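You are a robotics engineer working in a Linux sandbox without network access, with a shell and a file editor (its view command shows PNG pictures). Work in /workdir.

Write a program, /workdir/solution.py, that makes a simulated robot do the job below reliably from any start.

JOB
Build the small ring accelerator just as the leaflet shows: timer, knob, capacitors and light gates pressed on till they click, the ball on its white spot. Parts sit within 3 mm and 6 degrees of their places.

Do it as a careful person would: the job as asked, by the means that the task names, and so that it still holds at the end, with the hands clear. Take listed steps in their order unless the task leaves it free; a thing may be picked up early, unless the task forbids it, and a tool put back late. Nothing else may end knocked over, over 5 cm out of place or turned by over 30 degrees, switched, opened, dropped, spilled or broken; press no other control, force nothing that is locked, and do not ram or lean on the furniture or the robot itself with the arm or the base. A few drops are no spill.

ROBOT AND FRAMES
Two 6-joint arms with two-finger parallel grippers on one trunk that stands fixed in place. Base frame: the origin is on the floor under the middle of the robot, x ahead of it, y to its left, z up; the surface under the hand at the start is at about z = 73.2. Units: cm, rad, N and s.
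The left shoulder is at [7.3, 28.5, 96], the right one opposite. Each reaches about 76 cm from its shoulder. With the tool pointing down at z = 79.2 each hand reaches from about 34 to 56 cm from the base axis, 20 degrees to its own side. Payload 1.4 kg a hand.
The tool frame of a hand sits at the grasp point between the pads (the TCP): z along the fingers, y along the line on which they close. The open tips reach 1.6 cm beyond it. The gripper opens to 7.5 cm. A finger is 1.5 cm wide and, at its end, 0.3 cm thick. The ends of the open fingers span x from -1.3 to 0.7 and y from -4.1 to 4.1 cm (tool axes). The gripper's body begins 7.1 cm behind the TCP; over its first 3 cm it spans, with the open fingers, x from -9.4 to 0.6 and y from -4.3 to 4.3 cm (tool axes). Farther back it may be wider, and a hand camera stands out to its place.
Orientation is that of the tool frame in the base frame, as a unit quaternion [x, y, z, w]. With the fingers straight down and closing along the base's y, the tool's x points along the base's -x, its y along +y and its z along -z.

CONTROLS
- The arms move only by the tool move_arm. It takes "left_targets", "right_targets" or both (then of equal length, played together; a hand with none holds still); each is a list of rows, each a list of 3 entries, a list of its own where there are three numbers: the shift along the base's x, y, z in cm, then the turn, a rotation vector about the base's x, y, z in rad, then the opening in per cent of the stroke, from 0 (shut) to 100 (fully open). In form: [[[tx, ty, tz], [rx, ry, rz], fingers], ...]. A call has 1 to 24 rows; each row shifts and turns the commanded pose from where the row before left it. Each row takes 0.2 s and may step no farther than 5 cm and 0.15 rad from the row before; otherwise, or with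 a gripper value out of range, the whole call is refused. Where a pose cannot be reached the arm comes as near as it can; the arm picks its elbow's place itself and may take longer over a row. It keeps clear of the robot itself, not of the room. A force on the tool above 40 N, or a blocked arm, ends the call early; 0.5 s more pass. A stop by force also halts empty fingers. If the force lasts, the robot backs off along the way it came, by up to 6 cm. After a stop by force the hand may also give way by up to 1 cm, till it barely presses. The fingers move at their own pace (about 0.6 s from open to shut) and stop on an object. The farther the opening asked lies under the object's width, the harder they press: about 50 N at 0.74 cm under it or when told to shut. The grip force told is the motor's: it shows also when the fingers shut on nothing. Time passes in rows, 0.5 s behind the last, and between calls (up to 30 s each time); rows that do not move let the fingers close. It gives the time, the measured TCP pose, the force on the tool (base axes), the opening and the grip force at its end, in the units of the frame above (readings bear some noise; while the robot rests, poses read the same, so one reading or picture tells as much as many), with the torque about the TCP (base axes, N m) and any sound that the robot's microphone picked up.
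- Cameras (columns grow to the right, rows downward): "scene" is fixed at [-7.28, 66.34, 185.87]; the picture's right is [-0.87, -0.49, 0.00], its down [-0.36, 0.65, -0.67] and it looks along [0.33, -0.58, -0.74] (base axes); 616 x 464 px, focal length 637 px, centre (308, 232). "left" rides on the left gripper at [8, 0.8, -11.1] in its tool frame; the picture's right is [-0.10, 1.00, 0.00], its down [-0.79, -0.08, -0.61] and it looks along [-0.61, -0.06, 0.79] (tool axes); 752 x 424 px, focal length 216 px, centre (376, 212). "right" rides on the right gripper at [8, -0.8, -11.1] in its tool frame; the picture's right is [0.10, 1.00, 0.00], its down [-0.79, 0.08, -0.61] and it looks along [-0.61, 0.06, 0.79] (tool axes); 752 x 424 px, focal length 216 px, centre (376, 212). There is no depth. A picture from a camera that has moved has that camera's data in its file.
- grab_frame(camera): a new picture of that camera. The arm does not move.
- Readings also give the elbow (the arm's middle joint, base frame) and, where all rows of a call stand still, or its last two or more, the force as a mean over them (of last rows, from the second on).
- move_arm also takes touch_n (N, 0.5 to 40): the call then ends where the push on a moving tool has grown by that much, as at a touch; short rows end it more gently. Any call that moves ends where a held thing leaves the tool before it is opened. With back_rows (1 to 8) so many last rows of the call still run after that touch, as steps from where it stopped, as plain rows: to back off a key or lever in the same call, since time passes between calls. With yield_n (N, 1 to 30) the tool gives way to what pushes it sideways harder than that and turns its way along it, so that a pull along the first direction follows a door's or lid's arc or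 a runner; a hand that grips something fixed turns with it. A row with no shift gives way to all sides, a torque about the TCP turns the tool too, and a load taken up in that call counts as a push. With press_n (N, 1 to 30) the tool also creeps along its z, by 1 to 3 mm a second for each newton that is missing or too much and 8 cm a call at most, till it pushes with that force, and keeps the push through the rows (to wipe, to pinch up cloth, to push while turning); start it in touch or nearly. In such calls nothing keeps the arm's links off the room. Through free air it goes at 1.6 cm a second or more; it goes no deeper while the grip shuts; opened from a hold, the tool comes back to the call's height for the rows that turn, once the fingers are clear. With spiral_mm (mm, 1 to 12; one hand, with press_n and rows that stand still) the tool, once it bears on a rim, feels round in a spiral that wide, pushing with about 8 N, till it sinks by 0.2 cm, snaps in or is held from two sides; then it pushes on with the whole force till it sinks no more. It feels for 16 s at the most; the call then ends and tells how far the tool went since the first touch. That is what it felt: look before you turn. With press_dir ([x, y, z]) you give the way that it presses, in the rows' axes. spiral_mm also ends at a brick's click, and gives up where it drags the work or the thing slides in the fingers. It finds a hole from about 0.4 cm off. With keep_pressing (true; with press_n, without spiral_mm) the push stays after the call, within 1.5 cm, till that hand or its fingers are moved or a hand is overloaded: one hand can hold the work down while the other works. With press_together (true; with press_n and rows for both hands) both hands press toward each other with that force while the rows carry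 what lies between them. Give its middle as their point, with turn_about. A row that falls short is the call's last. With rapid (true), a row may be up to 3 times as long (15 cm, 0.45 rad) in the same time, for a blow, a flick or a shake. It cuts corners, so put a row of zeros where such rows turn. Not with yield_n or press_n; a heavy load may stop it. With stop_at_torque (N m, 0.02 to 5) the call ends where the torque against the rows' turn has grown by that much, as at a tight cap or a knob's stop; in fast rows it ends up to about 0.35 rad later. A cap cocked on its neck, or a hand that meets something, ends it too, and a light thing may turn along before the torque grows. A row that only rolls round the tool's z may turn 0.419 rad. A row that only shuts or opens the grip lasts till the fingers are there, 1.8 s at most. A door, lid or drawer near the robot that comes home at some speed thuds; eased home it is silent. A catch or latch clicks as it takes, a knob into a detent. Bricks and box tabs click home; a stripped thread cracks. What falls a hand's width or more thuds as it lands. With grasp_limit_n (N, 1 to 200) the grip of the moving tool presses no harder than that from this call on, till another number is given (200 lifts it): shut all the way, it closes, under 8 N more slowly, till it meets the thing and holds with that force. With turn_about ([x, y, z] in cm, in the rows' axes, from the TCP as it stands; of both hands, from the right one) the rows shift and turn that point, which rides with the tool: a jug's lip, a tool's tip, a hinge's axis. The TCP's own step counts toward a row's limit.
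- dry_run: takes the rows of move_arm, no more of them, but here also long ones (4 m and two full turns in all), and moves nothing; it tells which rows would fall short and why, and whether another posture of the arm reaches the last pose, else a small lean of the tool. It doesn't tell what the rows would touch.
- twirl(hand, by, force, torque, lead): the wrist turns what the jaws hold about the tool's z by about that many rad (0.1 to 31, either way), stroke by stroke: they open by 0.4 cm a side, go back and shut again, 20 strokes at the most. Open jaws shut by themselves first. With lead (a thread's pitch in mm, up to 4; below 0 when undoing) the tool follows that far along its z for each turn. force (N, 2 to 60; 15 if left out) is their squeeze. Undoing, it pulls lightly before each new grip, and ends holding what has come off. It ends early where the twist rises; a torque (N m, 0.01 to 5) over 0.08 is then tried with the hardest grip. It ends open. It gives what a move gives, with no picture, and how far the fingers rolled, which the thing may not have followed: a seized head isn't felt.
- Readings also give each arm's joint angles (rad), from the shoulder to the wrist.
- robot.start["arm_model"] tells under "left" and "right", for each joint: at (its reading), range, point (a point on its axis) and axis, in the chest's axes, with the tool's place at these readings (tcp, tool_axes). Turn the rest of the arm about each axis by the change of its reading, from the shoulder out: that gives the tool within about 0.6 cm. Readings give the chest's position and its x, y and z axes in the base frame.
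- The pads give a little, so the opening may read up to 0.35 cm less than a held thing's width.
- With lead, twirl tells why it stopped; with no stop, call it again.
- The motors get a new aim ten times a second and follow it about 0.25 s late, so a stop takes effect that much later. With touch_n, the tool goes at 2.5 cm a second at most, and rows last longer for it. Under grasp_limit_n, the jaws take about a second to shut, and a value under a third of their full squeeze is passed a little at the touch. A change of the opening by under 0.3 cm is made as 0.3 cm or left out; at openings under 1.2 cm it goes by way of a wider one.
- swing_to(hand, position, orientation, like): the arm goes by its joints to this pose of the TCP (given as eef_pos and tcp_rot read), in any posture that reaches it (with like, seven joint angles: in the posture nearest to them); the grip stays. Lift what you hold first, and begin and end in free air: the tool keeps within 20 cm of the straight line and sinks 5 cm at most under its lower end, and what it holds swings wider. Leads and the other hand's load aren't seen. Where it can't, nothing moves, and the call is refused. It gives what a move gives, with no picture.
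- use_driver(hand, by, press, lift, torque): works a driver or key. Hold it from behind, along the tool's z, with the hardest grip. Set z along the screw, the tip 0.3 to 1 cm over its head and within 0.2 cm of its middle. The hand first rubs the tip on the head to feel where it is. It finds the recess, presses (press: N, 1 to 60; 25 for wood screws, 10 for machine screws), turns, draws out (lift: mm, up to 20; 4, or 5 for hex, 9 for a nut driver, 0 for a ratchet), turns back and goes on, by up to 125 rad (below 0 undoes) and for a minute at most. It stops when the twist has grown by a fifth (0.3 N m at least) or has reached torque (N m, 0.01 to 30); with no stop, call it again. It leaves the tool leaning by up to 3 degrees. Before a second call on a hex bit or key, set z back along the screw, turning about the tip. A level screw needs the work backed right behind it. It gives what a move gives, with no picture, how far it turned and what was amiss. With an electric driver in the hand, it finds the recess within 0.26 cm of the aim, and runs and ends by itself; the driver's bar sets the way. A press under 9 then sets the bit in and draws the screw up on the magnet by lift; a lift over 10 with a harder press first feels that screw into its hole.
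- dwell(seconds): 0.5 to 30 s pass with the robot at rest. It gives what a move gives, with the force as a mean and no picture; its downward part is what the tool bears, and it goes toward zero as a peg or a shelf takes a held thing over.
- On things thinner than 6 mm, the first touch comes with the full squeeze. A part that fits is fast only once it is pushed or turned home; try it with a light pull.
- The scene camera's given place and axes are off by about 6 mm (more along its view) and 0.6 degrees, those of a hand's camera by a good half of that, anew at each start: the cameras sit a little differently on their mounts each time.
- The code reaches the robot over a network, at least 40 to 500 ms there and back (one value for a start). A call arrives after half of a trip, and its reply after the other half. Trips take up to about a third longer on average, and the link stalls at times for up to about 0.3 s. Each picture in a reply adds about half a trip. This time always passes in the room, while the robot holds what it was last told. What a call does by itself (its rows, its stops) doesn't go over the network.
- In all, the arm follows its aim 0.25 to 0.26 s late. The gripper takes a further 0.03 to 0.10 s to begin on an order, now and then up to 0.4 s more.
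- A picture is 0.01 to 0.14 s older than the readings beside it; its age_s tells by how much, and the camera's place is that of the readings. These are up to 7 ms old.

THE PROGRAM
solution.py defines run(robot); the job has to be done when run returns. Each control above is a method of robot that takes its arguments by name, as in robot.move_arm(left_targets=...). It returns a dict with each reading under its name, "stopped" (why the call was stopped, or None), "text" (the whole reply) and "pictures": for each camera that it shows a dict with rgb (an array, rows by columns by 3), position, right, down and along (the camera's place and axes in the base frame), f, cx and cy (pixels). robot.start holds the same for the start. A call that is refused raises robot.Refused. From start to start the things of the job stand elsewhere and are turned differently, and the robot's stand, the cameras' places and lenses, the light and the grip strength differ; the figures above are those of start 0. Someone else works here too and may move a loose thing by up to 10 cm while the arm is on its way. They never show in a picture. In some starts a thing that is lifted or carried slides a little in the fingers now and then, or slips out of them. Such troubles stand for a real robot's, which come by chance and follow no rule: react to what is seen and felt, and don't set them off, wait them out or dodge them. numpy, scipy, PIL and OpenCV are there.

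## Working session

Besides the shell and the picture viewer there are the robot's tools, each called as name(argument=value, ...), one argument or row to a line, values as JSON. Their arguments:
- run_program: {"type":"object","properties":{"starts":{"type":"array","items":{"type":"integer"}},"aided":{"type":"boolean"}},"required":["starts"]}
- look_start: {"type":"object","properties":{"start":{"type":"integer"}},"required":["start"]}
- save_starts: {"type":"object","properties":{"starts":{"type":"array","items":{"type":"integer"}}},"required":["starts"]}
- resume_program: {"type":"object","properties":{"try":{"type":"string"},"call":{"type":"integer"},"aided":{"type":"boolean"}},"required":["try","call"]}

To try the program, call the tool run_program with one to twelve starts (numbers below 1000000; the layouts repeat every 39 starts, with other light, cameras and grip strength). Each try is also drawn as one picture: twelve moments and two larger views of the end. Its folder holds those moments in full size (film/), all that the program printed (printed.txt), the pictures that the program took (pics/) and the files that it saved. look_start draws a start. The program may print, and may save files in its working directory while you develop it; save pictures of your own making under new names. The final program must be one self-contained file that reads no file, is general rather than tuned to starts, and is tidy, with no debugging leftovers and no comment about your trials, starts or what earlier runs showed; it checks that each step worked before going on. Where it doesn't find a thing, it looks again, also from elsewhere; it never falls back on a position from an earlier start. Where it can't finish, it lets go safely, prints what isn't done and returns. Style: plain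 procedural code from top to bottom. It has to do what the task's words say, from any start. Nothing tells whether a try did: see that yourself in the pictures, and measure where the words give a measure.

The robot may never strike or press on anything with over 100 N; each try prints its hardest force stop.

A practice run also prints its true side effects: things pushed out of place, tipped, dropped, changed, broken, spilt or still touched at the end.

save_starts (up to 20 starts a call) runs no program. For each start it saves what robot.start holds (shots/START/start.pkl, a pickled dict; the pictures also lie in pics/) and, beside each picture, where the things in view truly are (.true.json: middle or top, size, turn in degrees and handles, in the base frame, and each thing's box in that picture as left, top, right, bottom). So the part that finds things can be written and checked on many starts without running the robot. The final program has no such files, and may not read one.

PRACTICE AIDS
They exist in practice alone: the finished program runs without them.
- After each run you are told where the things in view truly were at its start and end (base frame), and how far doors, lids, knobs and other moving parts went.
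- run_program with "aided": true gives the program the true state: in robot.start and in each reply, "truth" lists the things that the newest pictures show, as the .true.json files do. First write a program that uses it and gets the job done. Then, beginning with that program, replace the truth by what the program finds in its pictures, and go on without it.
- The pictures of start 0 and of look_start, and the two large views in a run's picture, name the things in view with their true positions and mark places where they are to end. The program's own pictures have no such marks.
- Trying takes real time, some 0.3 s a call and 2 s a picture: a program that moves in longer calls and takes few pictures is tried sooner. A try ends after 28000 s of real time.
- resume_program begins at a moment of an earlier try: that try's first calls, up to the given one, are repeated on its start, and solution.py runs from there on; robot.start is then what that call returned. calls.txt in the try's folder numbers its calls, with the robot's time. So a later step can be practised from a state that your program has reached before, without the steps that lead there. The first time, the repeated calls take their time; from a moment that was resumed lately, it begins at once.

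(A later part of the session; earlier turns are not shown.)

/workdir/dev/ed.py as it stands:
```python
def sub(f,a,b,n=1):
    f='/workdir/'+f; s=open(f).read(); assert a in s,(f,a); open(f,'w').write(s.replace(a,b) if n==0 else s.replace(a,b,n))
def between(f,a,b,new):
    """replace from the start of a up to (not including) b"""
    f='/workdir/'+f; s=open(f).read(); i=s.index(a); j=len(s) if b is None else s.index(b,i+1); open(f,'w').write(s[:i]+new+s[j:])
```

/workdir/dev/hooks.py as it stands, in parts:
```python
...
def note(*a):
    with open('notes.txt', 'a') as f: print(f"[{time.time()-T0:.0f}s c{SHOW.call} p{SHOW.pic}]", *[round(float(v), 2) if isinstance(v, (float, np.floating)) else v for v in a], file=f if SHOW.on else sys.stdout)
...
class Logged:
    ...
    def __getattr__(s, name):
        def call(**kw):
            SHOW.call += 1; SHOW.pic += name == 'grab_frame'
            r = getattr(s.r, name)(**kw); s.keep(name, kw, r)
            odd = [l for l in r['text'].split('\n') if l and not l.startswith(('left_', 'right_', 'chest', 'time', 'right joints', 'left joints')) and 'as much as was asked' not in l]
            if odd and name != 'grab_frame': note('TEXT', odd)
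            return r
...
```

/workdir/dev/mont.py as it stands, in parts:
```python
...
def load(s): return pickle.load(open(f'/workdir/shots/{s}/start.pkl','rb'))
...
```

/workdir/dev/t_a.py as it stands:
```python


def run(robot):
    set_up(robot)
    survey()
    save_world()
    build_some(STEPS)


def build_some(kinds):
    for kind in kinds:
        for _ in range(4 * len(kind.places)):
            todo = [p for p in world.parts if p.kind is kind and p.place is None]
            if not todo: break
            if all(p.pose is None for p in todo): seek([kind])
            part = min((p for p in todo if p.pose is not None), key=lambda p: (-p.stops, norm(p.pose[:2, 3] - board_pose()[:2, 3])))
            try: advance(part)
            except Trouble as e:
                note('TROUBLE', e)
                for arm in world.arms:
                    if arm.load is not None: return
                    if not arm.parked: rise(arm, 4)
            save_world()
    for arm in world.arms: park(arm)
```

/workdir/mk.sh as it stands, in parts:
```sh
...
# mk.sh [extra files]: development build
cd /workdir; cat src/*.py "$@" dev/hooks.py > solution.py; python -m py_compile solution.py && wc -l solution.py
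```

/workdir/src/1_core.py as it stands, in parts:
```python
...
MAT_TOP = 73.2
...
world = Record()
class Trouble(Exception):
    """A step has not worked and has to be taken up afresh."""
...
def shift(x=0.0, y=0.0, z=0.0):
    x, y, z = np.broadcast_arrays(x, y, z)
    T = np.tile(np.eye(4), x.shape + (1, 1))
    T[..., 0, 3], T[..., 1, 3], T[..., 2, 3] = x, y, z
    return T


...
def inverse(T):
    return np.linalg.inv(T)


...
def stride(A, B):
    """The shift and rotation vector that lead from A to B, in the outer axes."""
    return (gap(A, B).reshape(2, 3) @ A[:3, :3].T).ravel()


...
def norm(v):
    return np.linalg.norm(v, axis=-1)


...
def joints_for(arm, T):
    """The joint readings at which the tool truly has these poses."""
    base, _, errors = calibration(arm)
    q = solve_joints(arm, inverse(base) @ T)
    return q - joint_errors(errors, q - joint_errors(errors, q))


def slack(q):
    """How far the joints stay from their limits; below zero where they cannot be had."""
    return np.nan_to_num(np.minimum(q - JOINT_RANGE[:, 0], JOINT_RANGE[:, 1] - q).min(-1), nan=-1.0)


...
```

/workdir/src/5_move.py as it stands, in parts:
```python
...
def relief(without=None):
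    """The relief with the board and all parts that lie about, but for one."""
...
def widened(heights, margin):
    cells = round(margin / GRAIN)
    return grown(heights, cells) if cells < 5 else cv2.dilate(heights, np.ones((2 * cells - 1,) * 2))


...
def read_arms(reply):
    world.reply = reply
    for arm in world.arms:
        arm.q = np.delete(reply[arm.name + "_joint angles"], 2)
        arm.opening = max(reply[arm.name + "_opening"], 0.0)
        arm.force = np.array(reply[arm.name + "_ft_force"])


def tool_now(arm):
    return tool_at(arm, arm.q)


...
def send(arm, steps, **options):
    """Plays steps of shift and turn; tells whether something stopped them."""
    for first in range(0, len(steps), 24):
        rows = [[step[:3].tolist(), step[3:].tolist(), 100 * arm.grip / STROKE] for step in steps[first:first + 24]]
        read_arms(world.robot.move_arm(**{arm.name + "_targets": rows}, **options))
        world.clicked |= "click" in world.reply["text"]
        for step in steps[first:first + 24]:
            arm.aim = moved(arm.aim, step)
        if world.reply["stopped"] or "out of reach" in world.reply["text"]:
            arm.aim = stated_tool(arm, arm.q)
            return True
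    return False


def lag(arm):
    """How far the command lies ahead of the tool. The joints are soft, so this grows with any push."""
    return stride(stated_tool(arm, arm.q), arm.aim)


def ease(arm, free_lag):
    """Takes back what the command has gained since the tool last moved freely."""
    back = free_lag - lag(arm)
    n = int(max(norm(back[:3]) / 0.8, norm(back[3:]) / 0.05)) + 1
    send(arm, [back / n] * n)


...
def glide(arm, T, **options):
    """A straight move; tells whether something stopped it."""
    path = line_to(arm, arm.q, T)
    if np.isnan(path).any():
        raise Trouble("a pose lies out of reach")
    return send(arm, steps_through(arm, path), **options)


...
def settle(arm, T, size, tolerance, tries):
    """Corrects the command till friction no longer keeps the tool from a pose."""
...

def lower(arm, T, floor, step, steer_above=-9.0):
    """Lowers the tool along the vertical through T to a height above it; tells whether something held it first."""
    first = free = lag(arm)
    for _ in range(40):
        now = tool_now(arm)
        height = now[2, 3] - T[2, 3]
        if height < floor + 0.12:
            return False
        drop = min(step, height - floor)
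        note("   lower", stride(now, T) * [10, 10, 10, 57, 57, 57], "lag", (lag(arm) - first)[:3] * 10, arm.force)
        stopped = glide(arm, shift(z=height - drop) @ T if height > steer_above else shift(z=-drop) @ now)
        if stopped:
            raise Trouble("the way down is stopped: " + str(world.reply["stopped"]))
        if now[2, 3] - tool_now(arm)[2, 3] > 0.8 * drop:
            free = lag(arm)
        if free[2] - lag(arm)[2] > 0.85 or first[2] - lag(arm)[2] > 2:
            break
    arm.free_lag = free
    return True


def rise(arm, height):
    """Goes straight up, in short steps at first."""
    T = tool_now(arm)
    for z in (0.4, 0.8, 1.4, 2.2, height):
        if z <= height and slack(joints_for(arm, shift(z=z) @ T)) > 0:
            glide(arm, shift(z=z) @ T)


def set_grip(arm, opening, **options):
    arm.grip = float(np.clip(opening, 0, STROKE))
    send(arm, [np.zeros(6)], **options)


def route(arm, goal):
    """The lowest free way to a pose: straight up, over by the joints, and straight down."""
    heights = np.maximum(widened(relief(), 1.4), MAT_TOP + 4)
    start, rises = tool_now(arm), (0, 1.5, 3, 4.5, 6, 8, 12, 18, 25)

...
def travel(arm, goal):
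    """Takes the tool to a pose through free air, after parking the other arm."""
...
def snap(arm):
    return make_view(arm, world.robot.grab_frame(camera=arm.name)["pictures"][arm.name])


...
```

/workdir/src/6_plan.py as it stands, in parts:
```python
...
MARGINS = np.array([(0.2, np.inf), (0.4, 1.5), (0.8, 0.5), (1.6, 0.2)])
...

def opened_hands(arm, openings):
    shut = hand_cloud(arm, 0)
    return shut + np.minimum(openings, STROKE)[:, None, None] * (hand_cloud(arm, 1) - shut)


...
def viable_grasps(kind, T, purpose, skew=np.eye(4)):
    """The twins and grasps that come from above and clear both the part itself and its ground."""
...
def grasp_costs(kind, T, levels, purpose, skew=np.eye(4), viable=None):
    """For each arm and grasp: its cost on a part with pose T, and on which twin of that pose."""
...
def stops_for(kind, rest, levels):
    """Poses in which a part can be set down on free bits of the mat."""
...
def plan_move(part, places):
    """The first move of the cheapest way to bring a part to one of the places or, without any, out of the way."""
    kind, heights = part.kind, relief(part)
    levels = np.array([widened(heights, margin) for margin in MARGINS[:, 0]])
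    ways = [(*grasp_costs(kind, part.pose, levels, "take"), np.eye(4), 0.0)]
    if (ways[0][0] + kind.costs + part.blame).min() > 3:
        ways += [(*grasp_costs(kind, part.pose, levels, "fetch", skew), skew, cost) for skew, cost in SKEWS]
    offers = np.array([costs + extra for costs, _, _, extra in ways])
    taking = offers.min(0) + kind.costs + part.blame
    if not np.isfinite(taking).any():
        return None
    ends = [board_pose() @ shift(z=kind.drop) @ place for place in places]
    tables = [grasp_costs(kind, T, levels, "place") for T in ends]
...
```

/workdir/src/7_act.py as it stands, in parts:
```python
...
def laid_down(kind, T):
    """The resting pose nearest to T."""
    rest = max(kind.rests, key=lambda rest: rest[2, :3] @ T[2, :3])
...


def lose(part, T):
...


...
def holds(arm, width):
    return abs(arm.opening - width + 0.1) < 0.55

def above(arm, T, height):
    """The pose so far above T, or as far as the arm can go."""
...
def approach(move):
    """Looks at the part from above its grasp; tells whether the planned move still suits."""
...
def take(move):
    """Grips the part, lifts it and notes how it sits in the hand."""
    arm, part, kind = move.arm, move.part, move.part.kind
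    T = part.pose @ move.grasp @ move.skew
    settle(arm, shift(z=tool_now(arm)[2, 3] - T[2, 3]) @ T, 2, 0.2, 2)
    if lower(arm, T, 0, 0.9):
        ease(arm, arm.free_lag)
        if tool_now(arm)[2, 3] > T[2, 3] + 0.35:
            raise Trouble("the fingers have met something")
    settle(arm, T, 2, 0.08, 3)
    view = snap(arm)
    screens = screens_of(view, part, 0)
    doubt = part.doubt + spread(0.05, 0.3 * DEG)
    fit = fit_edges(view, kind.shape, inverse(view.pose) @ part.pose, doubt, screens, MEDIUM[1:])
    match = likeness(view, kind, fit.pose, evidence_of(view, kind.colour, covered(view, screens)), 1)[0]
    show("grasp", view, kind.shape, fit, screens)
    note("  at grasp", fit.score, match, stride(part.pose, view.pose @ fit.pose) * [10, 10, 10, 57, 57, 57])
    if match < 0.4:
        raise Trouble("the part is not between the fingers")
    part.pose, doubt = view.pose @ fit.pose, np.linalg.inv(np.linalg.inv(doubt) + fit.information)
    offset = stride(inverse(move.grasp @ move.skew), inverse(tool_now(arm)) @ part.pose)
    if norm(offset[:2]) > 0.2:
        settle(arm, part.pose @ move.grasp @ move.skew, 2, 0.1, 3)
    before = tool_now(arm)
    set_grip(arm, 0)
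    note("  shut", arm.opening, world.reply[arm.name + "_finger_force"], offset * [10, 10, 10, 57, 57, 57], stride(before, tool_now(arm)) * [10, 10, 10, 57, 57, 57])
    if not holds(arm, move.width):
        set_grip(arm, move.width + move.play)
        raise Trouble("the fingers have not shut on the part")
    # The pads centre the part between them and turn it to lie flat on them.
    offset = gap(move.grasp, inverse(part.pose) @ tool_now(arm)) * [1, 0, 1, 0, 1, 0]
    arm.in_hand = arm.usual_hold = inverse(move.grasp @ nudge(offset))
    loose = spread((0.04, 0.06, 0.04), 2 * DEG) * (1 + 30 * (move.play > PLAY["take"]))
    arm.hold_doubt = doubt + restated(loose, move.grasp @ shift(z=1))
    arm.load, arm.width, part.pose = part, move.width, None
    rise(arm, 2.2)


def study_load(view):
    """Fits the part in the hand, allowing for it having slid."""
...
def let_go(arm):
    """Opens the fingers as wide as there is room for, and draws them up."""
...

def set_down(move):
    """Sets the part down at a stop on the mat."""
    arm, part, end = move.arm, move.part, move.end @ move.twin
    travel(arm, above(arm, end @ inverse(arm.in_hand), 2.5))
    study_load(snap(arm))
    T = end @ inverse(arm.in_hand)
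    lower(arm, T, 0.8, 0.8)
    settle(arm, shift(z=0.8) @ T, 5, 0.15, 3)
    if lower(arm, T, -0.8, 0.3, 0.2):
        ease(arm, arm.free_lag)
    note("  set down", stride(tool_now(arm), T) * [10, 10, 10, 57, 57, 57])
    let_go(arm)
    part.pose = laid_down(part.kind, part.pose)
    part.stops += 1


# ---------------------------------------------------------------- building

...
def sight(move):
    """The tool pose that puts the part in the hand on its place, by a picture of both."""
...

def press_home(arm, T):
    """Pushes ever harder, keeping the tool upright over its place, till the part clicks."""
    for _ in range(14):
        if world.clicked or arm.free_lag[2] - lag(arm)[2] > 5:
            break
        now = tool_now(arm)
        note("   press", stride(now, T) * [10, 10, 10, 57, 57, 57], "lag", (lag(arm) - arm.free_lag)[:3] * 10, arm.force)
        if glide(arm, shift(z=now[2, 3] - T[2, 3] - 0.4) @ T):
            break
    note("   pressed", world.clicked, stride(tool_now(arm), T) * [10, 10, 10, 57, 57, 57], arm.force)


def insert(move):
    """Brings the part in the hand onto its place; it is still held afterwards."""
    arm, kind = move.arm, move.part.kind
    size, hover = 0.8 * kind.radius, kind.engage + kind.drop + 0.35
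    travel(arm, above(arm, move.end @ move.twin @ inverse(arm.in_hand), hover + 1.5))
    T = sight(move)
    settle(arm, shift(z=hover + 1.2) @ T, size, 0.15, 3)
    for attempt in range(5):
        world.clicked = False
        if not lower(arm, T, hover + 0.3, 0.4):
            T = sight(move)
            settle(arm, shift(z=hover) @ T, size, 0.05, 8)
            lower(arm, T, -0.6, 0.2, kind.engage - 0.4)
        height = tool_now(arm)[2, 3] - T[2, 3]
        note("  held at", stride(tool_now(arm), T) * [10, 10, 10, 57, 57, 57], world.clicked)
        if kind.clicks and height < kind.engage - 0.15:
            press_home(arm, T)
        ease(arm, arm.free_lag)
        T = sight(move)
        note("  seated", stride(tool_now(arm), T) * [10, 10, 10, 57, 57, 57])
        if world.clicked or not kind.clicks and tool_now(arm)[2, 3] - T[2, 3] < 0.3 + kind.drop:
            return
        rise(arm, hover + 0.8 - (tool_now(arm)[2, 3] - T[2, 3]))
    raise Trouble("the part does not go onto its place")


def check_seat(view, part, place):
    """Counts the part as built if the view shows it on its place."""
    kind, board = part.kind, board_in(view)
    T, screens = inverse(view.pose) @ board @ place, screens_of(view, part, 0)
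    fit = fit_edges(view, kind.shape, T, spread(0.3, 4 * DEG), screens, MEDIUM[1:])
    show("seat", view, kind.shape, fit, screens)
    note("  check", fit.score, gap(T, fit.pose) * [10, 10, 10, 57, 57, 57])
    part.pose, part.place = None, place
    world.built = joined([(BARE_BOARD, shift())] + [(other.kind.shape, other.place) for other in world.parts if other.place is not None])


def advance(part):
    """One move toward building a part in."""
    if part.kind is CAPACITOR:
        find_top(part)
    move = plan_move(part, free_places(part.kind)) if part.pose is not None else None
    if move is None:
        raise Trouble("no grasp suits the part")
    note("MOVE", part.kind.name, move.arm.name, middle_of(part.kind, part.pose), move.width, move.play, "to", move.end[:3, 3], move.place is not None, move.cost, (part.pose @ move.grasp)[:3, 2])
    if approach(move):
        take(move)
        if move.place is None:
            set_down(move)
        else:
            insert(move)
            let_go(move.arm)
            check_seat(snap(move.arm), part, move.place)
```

```bash
cd /workdir/dev && cat > e1.py <<'E'
from ed import *
f='src/5_move.py'
sub(f,'world.clicked |= "click" in world.reply["text"]','world.clicked |= "snap" in world.reply["text"] or "click" in world.reply["text"]')
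between(f,'def lower(','def set_grip','''def lower(arm, T, floor, step, steer_above=-9.0):
    """Lowers the tool along the vertical through T to a height above it; tells whether something held it first."""
    first = arm.free_lag = lag(arm)
    for _ in range(30):
        now = tool_now(arm)
        height = now[2, 3] - T[2, 3]
        if height < floor + 0.15:
            return False
        note("   lower", stride(now, T) * [10, 10, 10, 57, 57, 57], "lag", (lag(arm) - first)[:3] * 10, arm.force)
        if height > steer_above:
            drop = min(max(step, 0.6 * (height - floor) * (floor >= 0)), height - floor)
            stopped = glide(arm, shift(z=height - drop) @ T, **({"touch_n": 10} if drop > 1.5 else {}))
        else:
            drop = 2 * step
            stopped = glide(arm, shift(z=-drop) @ now)
        if stopped:
            raise Trouble("the way down is stopped: " + str(world.reply["stopped"]))
        if now[2, 3] - tool_now(arm)[2, 3] > 0.8 * drop:
            arm.free_lag = lag(arm)
        if arm.free_lag[2] - lag(arm)[2] > 0.85 or first[2] - lag(arm)[2] > 2:
            break
    return True


def rise(arm, height):
    """Goes straight up, in short steps at first; tells whether something held the tool back."""
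    T, first = tool_now(arm), lag(arm)
    for z in [z for z in (0.5, 1.2) if z < height - 0.3] + [height]:
        if slack(joints_for(arm, shift(z=z) @ T)) > 0:
            glide(arm, shift(z=z) @ T)
            note("   rise", stride(tool_now(arm), T) * [10, 10, 10, 57, 57, 57], "lag", (lag(arm) - first)[:3] * 10, arm.force)
        if lag(arm)[2] - first[2] > 1.1:
            ease(arm, first)
            return True
    return False


''')
f='src/7_act.py'
sub(f,'''    settle(arm, shift(z=tool_now(arm)[2, 3] - T[2, 3]) @ T, 2, 0.2, 2)
    if lower(arm, T, 0, 0.9):''','''    settle(arm, shift(z=tool_now(arm)[2, 3] - T[2, 3]) @ T, 2, 0.4, 2)
    if lower(arm, T, 0, 0.8):''')
sub(f,'    settle(arm, T, 2, 0.08, 3)\n','    settle(arm, T, 2, 0.2, 2)\n')
sub(f,'''    if norm(offset[:2]) > 0.2:
        settle(arm, part.pose @ move.grasp @ move.skew, 2, 0.1, 3)''','''    settle(arm, part.pose @ move.grasp @ move.skew, 2, 0.22, 3)''')
sub(f,'''part, move.width, None
    rise(arm, 2.2)
''','''part, move.width, None
''')
sub(f,'"""Grips the part, lifts it and notes','"""Grips the part and notes')
between(f,'def set_down(','# ---------------------------------------------------------------- building','''def set_down(arm, end):
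    """Sets the part in the hand down at a stop on the mat."""
    part = arm.load
    travel(arm, above(arm, end @ inverse(arm.in_hand), 2.5))
    study_load(snap(arm))
    T = end @ inverse(arm.in_hand)
    lower(arm, T, 0.6, 0.8)
    settle(arm, shift(z=0.6) @ T, 5, 0.25, 3)
    if lower(arm, T, -0.8, 0.3, 0.15):
        ease(arm, arm.free_lag)
    note("  set down", stride(tool_now(arm), T) * [10, 10, 10, 57, 57, 57])
    let_go(arm)
    part.pose = laid_down(part.kind, part.pose)
    part.stops += 1


def recover(arm):
    """After trouble, leaves the hand empty and clear of the work."""
    part = arm.load
    if part is not None and holds(arm, arm.width):
        try:
            set_down(arm, stop_for_load(arm))
        except Trouble as trouble:
            note("TROUBLE in recovery", trouble)
    if arm.load is not None and not holds(arm, arm.width):
        world.upset.add(part.kind.name)
        lose(part, tool_now(arm) @ arm.in_hand)
        arm.load = None
    if arm.load is None and not arm.parked:
        rise(arm, 4)


''')
between(f,'def press_home','def check_seat','''def press_home(arm, T):
    """Pushes ever harder, keeping the tool upright over its place, till the part clicks."""
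    while not world.clicked and arm.free_lag[2] - lag(arm)[2] < 4.2:
        now = tool_now(arm)
        note("   press", stride(now, T) * [10, 10, 10, 57, 57, 57], "lag", (lag(arm) - arm.free_lag)[:3] * 10, arm.force)
        if now[2, 3] < T[2, 3] - 0.6 or glide(arm, shift(z=now[2, 3] - T[2, 3] - 0.6) @ T):
            break
    note("   pressed", world.clicked, stride(tool_now(arm), T) * [10, 10, 10, 57, 57, 57], arm.force)


def insert(move):
    """Brings the part in the hand onto its place; it is still held afterwards."""
    arm, kind = move.arm, move.part.kind
    size, hover = 0.8 * kind.radius, kind.engage + kind.drop + 0.35
    travel(arm, above(arm, move.end @ move.twin @ inverse(arm.in_hand), hover + 1.2))
    T = sight(move)
    settle(arm, shift(z=hover + 0.9) @ T, size, 0.25, 3)
    world.clicked = False
    for attempt in range(5):
        if not lower(arm, T, hover + 0.2, 0.5):
            T = sight(move)
            settle(arm, shift(z=hover) @ T, size, 0.06, 8)
            lower(arm, T, -0.6, 0.25, kind.engage - 0.4)
        height = tool_now(arm)[2, 3] - T[2, 3]
        note("  held at", stride(tool_now(arm), T) * [10, 10, 10, 57, 57, 57], world.clicked)
        if kind.clicks and height < kind.engage - 0.2:
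            press_home(arm, T)
        ease(arm, arm.free_lag)
        if world.clicked or not kind.clicks and height < 0.3 + kind.drop:
            return
        T = sight(move)
        note("  stuck", stride(tool_now(arm), T) * [10, 10, 10, 57, 57, 57])
        if rise(arm, hover + 0.7 - (tool_now(arm)[2, 3] - T[2, 3])):
            return
    raise Trouble("the part does not go onto its place")


''')
sub(f,'set_down(move)\n','set_down(move.arm, move.end @ move.twin)\n')
sub(f,'''    if approach(move):
        take(move)
''','''    part.blame = part.blame + blame_for(move)
    if approach(move):
        take(move)
''')
sub(f,'''            check_seat(snap(move.arm), part, move.place)
''','''            check_seat(snap(move.arm), part, move.place)
        part.blame = 0
''')
f='src/6_plan.py'
sub(f,'def relief_levels','def relief_levels') if 0 else 0
sub(f,'''    kind, heights = part.kind, relief(part)
    levels = np.array([widened(heights, margin) for margin in MARGINS[:, 0]])
''','''    kind, levels = part.kind, relief_levels(part)
''')
sub(f,'def opened_hands','''def relief_levels(part):
    heights = relief(part)
    return np.array([widened(heights, margin) for margin in MARGINS[:, 0]])


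def opened_hands''')
open('/workdir/'+f,'a').write('''

def blame_for(move):
    """What a move that fails adds to the cost of its grasp and of those like it."""
    tools, (a, g) = move.part.kind.tools, move.index
    blame = np.zeros((2, len(tools)))
    blame[a] = 0.6 * (norm((tools - tools[g])[:, :3].reshape(-1, 12)) < 0.9)
    return blame


def stop_for_load(arm):
    """The best stop for the part as it sits in the hand."""
    kind = Record(**{**vars(arm.load.kind), "tools": inverse(arm.in_hand)[None], "widths": np.array([arm.width])})
    levels, a, offers = relief_levels(arm.load), world.arms.index(arm), []
    for rest in kind.rests[:kind.usual_rests]:
        viable = viable_grasps(kind, shift(30, 0, MAT_TOP) @ rest, "stop")
        for T in stops_for(kind, rest, levels):
            costs, twins = grasp_costs(kind, T, levels, "stop", viable=viable)
            offers.append((costs[a, 0], T @ kind.twins[twins[a, 0]]))
    cost, T = min(offers, key=lambda offer: offer[0], default=(np.inf, None))
    if not np.isfinite(cost):
        raise Trouble("there is no room to set the part down")
    return T
''')
sub(f,'a, offers = relief_levels(arm.load), world.arms.index(arm), []','a, offers = relief_levels(arm.load), int(arm is world.arms[1]), []')
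sub('dev/hooks.py',"'right joints',","'stops so far', 'right joints',")
sub('dev/t_a.py','''                for arm in world.arms:
                    if arm.load is not None: return
                    if not arm.parked: rise(arm, 4)
''','''                for arm in world.arms:
                    recover(arm)
                    if arm.load is not None: return
''')
sub('dev/t_a.py','''            part = min(''','''            if all(p.pose is None for p in todo): note('NOT FOUND', kind.name); break
            part = min(''')
E
python e1.py; cd ..; ./mk.sh dev/t_a.py; cat > dev/n.sh <<'E'
#!/bin/bash
# n.sh run start [from-call [to-call]] : notes without the noise
cd /workdir/runs/$(printf %03d $1)_start$2
awk -v a=${3:-0} -v b=${4:-99999} '{c=$2; sub(/^c/,"",c); if ($1 !~ /^\[/ || (c+0>=a && c+0<=b)) print}' notes.txt | grep -v -e '\] seen' -e '\] learn' -e CHECKPOINT | sed -E 's/^\[[0-9]+s /[/; s/ +/ /g; s/\[ /[/g; s/(\.[0-9])[0-9]+/\1/g' | cut -c1-170
E
chmod +x dev/n.sh
```

```text
2006 solution.py
```

run_program(
  starts=[7,0,6,16],
  aided=true,
)

```text
start 7: the program ran to its end; ended at 122 s after 56 calls; force stops 0; side effects: none; picture: runs/010_start7/film.png
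truly, at the start (base frame, cm): ring board middle [40.9, -23.8, 74.7], turned -94.0 degrees; track curve middle [26.8, 6.2, 74.5], turned -8.0 degrees; track curve middle [35.1, 8.7, 74.5], turned 4.0 degrees; track curve middle [43.6, 5.0, 74.5], turned -2.0 degrees; track curve middle [57.9, 2.9, 74.5], turned -75.0 degrees; orange coil stage middle [41.4, -53.4, 75.6], turned -16.0 degrees; blue coil stage middle [28.2, -50.0, 75.6], turned -83.0 degrees; lock clip middle [61.6, 19.4, 74.8], turned -98.0 degrees; lock clip middle [27.6, 22.5, 74.9], turned 67.0 degrees; lock clip middle [46.0, 28.9, 74.7], turned 114.0 degrees; lock clip middle [47.2, 16.5, 74.9], turned -93.0 degrees; lock clip middle [51.0, 16.5, 74.9], turned -75.0 degrees; lock clip middle [50.9, 22.9, 74.9], turned 113.0 degrees; running ball middle [37.9, -61.4, 73.9], turned 128.0 degrees; light gate middle [53.7, -58.9, 73.9], turned -49.0 degrees; light gate middle [61.9, -59.4, 73.8], turned -30.0 degrees
truly, at the end (base frame, cm): ring board middle [40.9, -23.8, 74.7], turned -94.0 degrees; track curve middle [26.8, 6.2, 74.5], turned -8.0 degrees; track curve middle [35.1, 8.7, 74.5], turned 4.0 degrees; track curve middle [43.6, 5.0, 74.5], turned -2.0 degrees; track curve middle [57.9, 2.9, 74.5], turned -75.0 degrees; orange coil stage middle [41.4, -53.4, 75.6], turned -16.0 degrees; blue coil stage middle [28.2, -50.0, 75.6], turned -83.0 degrees; lock clip middle [61.6, 19.4, 74.8], turned -98.0 degrees; lock clip middle [27.6, 22.5, 74.9], turned 67.0 degrees; lock clip middle [46.0, 28.9, 74.7], turned 114.0 degrees; lock clip middle [47.2, 16.5, 74.9], turned -93.0 degrees; lock clip middle [51.0, 16.5, 74.9], turned -75.0 degrees; lock clip middle [50.9, 22.9, 74.9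], turned 113.0 degrees; running ball middle [37.9, -61.4, 73.9], turned 128.0 degrees; light gate middle [53.7, -58.9, 73.9], turned -49.0 degrees; light gate middle [61.9, -59.4, 73.8], turned -30.0 degrees
CRASH Trouble('no free way leads there')

start 0: the program ran to its end; ended at 128 s after 95 calls; force stops 0; side effects: sr cap1 is still touched; picture: runs/010_start0/film.png
truly, at the start (base frame, cm): ring board middle [40.1, -34.0, 74.7], turned -93.0 degrees; track curve middle [23.0, -1.4, 74.5], turned -3.0 degrees; track curve middle [30.6, -5.2, 74.5], turned -3.0 degrees; track curve middle [40.0, -5.8, 74.5], turned -170.0 degrees; track curve middle [54.0, -5.4, 74.5], turned -161.0 degrees; orange coil stage middle [28.5, -65.4, 75.6], turned -23.0 degrees; blue coil stage middle [26.7, -82.4, 75.6], turned -7.0 degrees; lock clip middle [33.8, 8.1, 74.9], turned -93.0 degrees; lock clip middle [48.7, 12.4, 74.9], turned 14.0 degrees; lock clip middle [52.7, 5.7, 74.9], turned -18.0 degrees; lock clip middle [57.8, 17.7, 74.7], turned -29.0 degrees; lock clip middle [37.8, 17.8, 74.7], turned -47.0 degrees; lock clip middle [23.8, 15.3, 74.9], turned 127.0 degrees; running ball middle [45.6, -81.1, 73.9], turned -157.0 degrees; light gate middle [22.2, -50.2, 73.9], turned 9.0 degrees; light gate middle [46.7, -60.4, 73.9], turned -71.0 degrees
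truly, at the end (base frame, cm): ring board middle [40.1, -34.0, 74.7], turned -93.0 degrees; track curve middle [23.0, -1.4, 74.5], turned -3.0 degrees; track curve middle [30.6, -5.2, 74.5], turned -3.0 degrees; track curve middle [40.0, -5.8, 74.5], turned -170.0 degrees; track curve middle [54.0, -5.4, 74.5], turned -161.0 degrees; orange coil stage middle [28.5, -65.4, 75.6], turned -23.0 degrees; blue coil stage middle [26.7, -82.4, 75.6], turned -7.0 degrees; lock clip middle [33.8, 8.1, 74.9], turned -93.0 degrees; lock clip middle [48.7, 12.4, 74.9], turned 14.0 degrees; lock clip middle [52.7, 5.7, 74.9], turned -18.0 degrees; lock clip middle [57.8, 17.7, 74.7], turned -29.0 degrees; lock clip middle [37.8, 17.8, 74.7], turned -47.0 degrees; lock clip middle [23.8, 15.3, 74.9], turned 127.0 degrees; running ball middle [45.6, -81.1, 73.9], turned -157.0 degrees; light gate middle [22.2, -50.2, 73.9], turned 9.0 degrees; light gate middle [46.7, -60.4, 73.9], turned -71.0 degrees

start 6: the program ran to its end; ended at 331 s after 291 calls; force stops 0; side effects: none; picture: runs/010_start6/film.png
truly, at the start (base frame, cm): ring board middle [34.8, -7.5, 74.7], turned -94.0 degrees; track curve middle [22.3, 21.0, 74.5], turned 3.0 degrees; track curve middle [31.5, 21.1, 74.5], turned 4.0 degrees; track curve middle [42.2, 24.6, 74.5], turned 0.0 degrees; track curve middle [59.5, 17.4, 74.4], turned -85.0 degrees; orange coil stage middle [34.5, -41.2, 75.6], turned -92.0 degrees; blue coil stage middle [25.3, -37.0, 75.6], turned -113.0 degrees; lock clip middle [19.8, 36.1, 74.9], turned 63.0 degrees; lock clip middle [47.0, 38.0, 74.9], turned -27.0 degrees; lock clip middle [29.9, 35.3, 74.9], turned 172.0 degrees; lock clip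 middle [28.5, 41.7, 74.8], turned 131.0 degrees; lock clip middle [50.0, 29.6, 74.9], turned -100.0 degrees; lock clip middle [42.0, 38.6, 74.9], turned -86.0 degrees; running ball middle [29.2, -50.2, 73.9], turned 122.0 degrees; light gate middle [51.0, -31.4, 73.9], turned -132.0 degrees; light gate middle [23.3, -47.1, 73.9], turned -107.0 degrees
truly, at the end (base frame, cm): ring board middle [34.8, -7.4, 74.7], turned -94.0 degrees; track curve middle [22.3, 21.0, 74.5], turned 3.0 degrees; track curve middle [31.5, 21.1, 74.5], turned 4.0 degrees; track curve middle [42.2, 24.6, 74.5], turned 0.0 degrees; track curve middle [59.5, 17.4, 74.4], turned -85.0 degrees; orange coil stage middle [34.5, -41.2, 75.6], turned -92.0 degrees; blue coil stage middle [25.3, -37.0, 75.6], turned -113.0 degrees; lock clip middle [19.8, 36.1, 74.9], turned 63.0 degrees; lock clip middle [47.0, 38.0, 74.9], turned -27.0 degrees; lock clip middle [29.9, 35.3, 74.9], turned 172.0 degrees; lock clip middle [28.5, 41.7, 74.8], turned 131.0 degrees; lock clip middle [50.0, 29.6, 74.9], turned -100.0 degrees; lock clip middle [42.0, 38.6, 74.9], turned -86.0 degrees; light gate middle [51.0, -31.4, 73.9], turned -132.0 degrees; light gate middle [23.3, -47.1, 73.9], turned -107.0 degrees; film capacitor middle [34.2, -15.0, 76.0], turned -94.0 degrees
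CRASH ValueError('cannot convert float NaN to integer')

start 16: the program ran to its end; ended at 2270 s after 1792 calls; force stops 1, the hardest at 40 N; side effects: none; picture: runs/010_start16/film.png
truly, at the start (base frame, cm): ring board middle [45.6, 6.4, 74.7], turned 0.0 degrees; track curve middle [30.5, 30.7, 74.5], turned 6.0 degrees; track curve middle [40.4, 39.6, 74.5], turned 1.0 degrees; track curve middle [48.1, 38.6, 74.5], turned 5.0 degrees; track curve middle [61.0, 42.8, 74.5], turned 172.0 degrees; orange coil stage middle [48.3, -36.1, 75.6], turned 157.0 degrees; blue coil stage middle [41.8, -15.0, 75.6], turned -118.0 degrees; lock clip middle [52.8, 25.9, 74.9], turned 174.0 degrees; lock clip middle [41.0, 24.7, 74.9], turned -99.0 degrees; lock clip middle [67.9, 55.2, 74.7], turned 44.0 degrees; lock clip middle [52.3, 54.6, 74.9], turned 109.0 degrees; lock clip middle [45.3, 59.2, 74.9], turned -175.0 degrees; lock clip middle [33.2, 42.2, 74.9], turned 80.0 degrees; running ball middle [53.2, -27.5, 73.9], turned 164.0 degrees; light gate middle [64.1, -15.4, 73.9], turned -167.0 degrees; light gate middle [62.3, -25.6, 73.9], turned 136.0 degrees
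truly, at the end (base frame, cm):
```

```bash
cd /workdir; dev/n.sh 10 7 | tail -12; dev/n.sh 10 0 70| grep -v -e lower -e settle | tail -14;  dev/n.sh 10 6 | grep -v -e lower -e settle -e rise -e recheck -e 'press '| tail -48; tail -1 runs/010_start16/notes.txt
```

```text
 ~~~~^^^^^
 File "solution.py", line 1377, in park
 drive(arm, tool_at(arm, np.r_[-0.9, TUCKED]))
 ~~~~~^^^^^^^^^^^^^^^^^^^^^^^^^^^^^^^^^^^^^^^^
 File "solution.py", line 1370, in drive
 for leg in route(arm, goal):
 ~~~~~^^^^^^^^^^^
 File "solution.py", line 1351, in route
 raise Trouble("no free way leads there")
<run_path>.Trouble: no free way leads there

[c56 p25] END cpu 76.2
[c84 p29] recheck orange coil False 0.6 0.8 [-2.7 0.5 -0.2 0.3 -0.4 -0.1]
[c84 p29] recheck ball False 0.8 1.0 [-1.1 0.5 0.2 -0. 0. -0.0]
[c84 p29] recheck capacitor True 0.8 1.1 [1.2 3.9 0.2 -0.8 -2.1 -0.0]
[c86 p30] recheck orange coil False 0.6 0.8 [-2.6 0.7 -0.0 0.4 -0.5 -0.1]
[c86 p30] recheck ball False 0.8 1.0 [0.4 0.4 -0.0 0. -0. -0.0]
[c86 p30] recheck capacitor True 0.9 1.1 [0.7 0.4 -0.8 0.5 1.9 1.0]
[c86 p30] MOVE capacitor right [33.0 -74.0 73.9] 4.0 1.0 to [23.9 -56.6 74.3 ] False 8.0 [-0.0 -0.1 -0.9]
[c89 p31] recheck ball False 0.8 1.1 [0.0 -0.7 -0.2 0. 0. 0.0]
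[c89 p31] recheck capacitor True 0.9 1.1 [-2.0 -3. 1.3 -0.2 -0.9 -1.7 ]
[c94 p32] at grasp 0.7 0.9 [-1.0 -0.3 -0.7 -1.0 0.2 0.2]
[c95 p32] shut 3.9 49.8 [0.6 -1.4 1.5 -0.2 -1.1 -0.2] [-0.2 0.3 -1. 0.0 0.0 0.1]
[c95 p32] TROUBLE no free way leads there
[c95 p32] TROUBLE in recovery no free way leads there
[c95 p32] END cpu 20.5
[c188 p42] pressed True [-0.6 -1.3 2.9 -0.2 -0.0 -0.1] [-0.9 -2.7 15.2]
[c194 p43] check 0.9 [-0.2 0.6 -1.6 -0.1 0.2 0.4]
[c194 p43] MOVE capacitor right [43.2 -53.3 74.1] 4.0 1.0 to [44.1 -33.6 74.3] False 7.6 [-0. 0. -1.]
[c202 p45] at grasp 0.8 0.9 [1.2 -0.1 -1.5 -0.3 -0.3 -0. ]
[c204 p45] shut 3.9 50.2 [-2.3 -1.5 1.1 0.4 -0.9 0.1 ] [1.0 -0.5 0.9 -0.1 -0.2 -0.1]
[c206 p46] in hand 0.8 71.7 79.5 [-1.4 0.4 -1.3 -0.1 -0.1 -0.0] [-1.3 0.5 -3.3 -0.1 3.7 0.0]
[c214 p46] set down [-0.9 0.5 3.7 0.1 -0.2 -0.2 ]
[c218 p46] MOVE capacitor right [44.1 -35.3 74.3 ] 4.0 1.0 to [45.9 -38.9 73.2] False 5.3 [-0. 0.6 -0.7]
[c226 p48] at grasp 0.9 0.9 [0.6 -0.1 -1.9 0.0 0.1 -0.1]
[c227 p48] shut 3.9 50.2 [-1.5 0.3 1.2 -0.2 -0.0 0.5] [-0.3 -0.2 -0.4 -0.0 0.0 -0.1]
[c230 p49] in hand 0.6 40.9 62.7 [-0.3 0.9 -0.6 1.5 1.6 0.3] [0.4 -0.0 -5.1 4.1 -2.5 4.4]
[c237 p49] set down [-3.2 -2.5 -1.2 -0.9 0.7 0.0]
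[c241 p49] MOVE capacitor right [46.2 -38.6 74.9 ] 2.2 1.0 to [34.4 -14.8 74.2 ] True 0.5 [0. 0. -1.]
[c248 p51] at grasp 0.8 0.8 [0.4 -1.5 -1.0 -0.0 -0.2 0.1]
[c250 p51] shut 2.1 49.6 [-2.1 -1.9 1.1 0.0 -0.5 -0.1] [0.0 0.0 -0. 0. -0. -0.1]
[c252 p52] in hand 0.8 62.7 62.8 [-0.3 0.4 -0.0 0.1 0.0 0.4] [-0.5 0.4 0.1 0.1 -0.0 0.3]
[c256 p53] in hand 0.8 64.7 65.8 [-0.4 0.4 -0.0 0.2 -0.1 0.3] [-0.6 0.4 0.1 0.1 -0.1 0.2 ]
[c266 p53] held at [-1.6 -0.3 -4.3 -0.1 0.4 -0.1 ] False
[c268 p54] in hand 0.8 64.5 65.7 [-0.5 0.4 -0.0 0.1 -0.2 0.3] [-0.7 0.5 0.2 0.1 -0.2 0.2]
[c268 p54] stuck [-1.3 0.4 -4.2 0.0 0.4 -0.0]
[c273 p55] in hand 0.8 62.3 63.1 [-0.3 0.2 -0.1 0.4 0.0 0.5] [-0.4 0.4 -0.0 0.2 -0.0 0.2]
[c280 p55] held at [-1.4 -0.2 -3.6 -0.2 0.2 -0.0] False
[c283 p55] TEXT ['heard: snap']
[c283 p55] pressed True [-1.0 -0.0 1.9 -0.0 -0.1 0.0] [-0.5 -1. 17. ]
[c289 p56] check 0.9 [0.1 0.1 -0.8 -0.4 0.3 0.7]
[c289 p56] MOVE knob right [54.2 -6.3 74.0] 1.9 1.0 to [34.8 -9.1 76.7] True 1.1 [0.1 -0.1 -0.9]
[c291 p57] Traceback (most recent call last):
 File "solution.py", line 1982, in run
 try: _run(Logged(robot))
 ~~~~^^^^^^^^^^^^^^^
 File "solution.py", line 1916, in run
 build_some(STEPS)
 ~~~~~~~~~~^^^^^^^
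 File "solution.py", line 1927, in build_some
 try: advance(part)
 ~~~~~~~^^^^^^
 File "solution.py", line 1901, in advance
 if approach(move):
 ~~~~~~~~^^^^^^
 File "solution.py", line 1718, in approach
 review(snap(arm), part)
 ~~~~~~^^^^^^^^^^^^^^^^^
 File "solution.py", line 1684, in review
 pixels = likeness(view, kind, back @ T, evidence, int(view.focal / middle[2]) + 1)[1]
 ~~~^^^^^^^^^^^^^^^^^^^^^^^^
ValueError: cannot convert float NaN to integer

[c291 p57] END cpu 27.5
[5996s c1792 p249] END cpu 119.23
```

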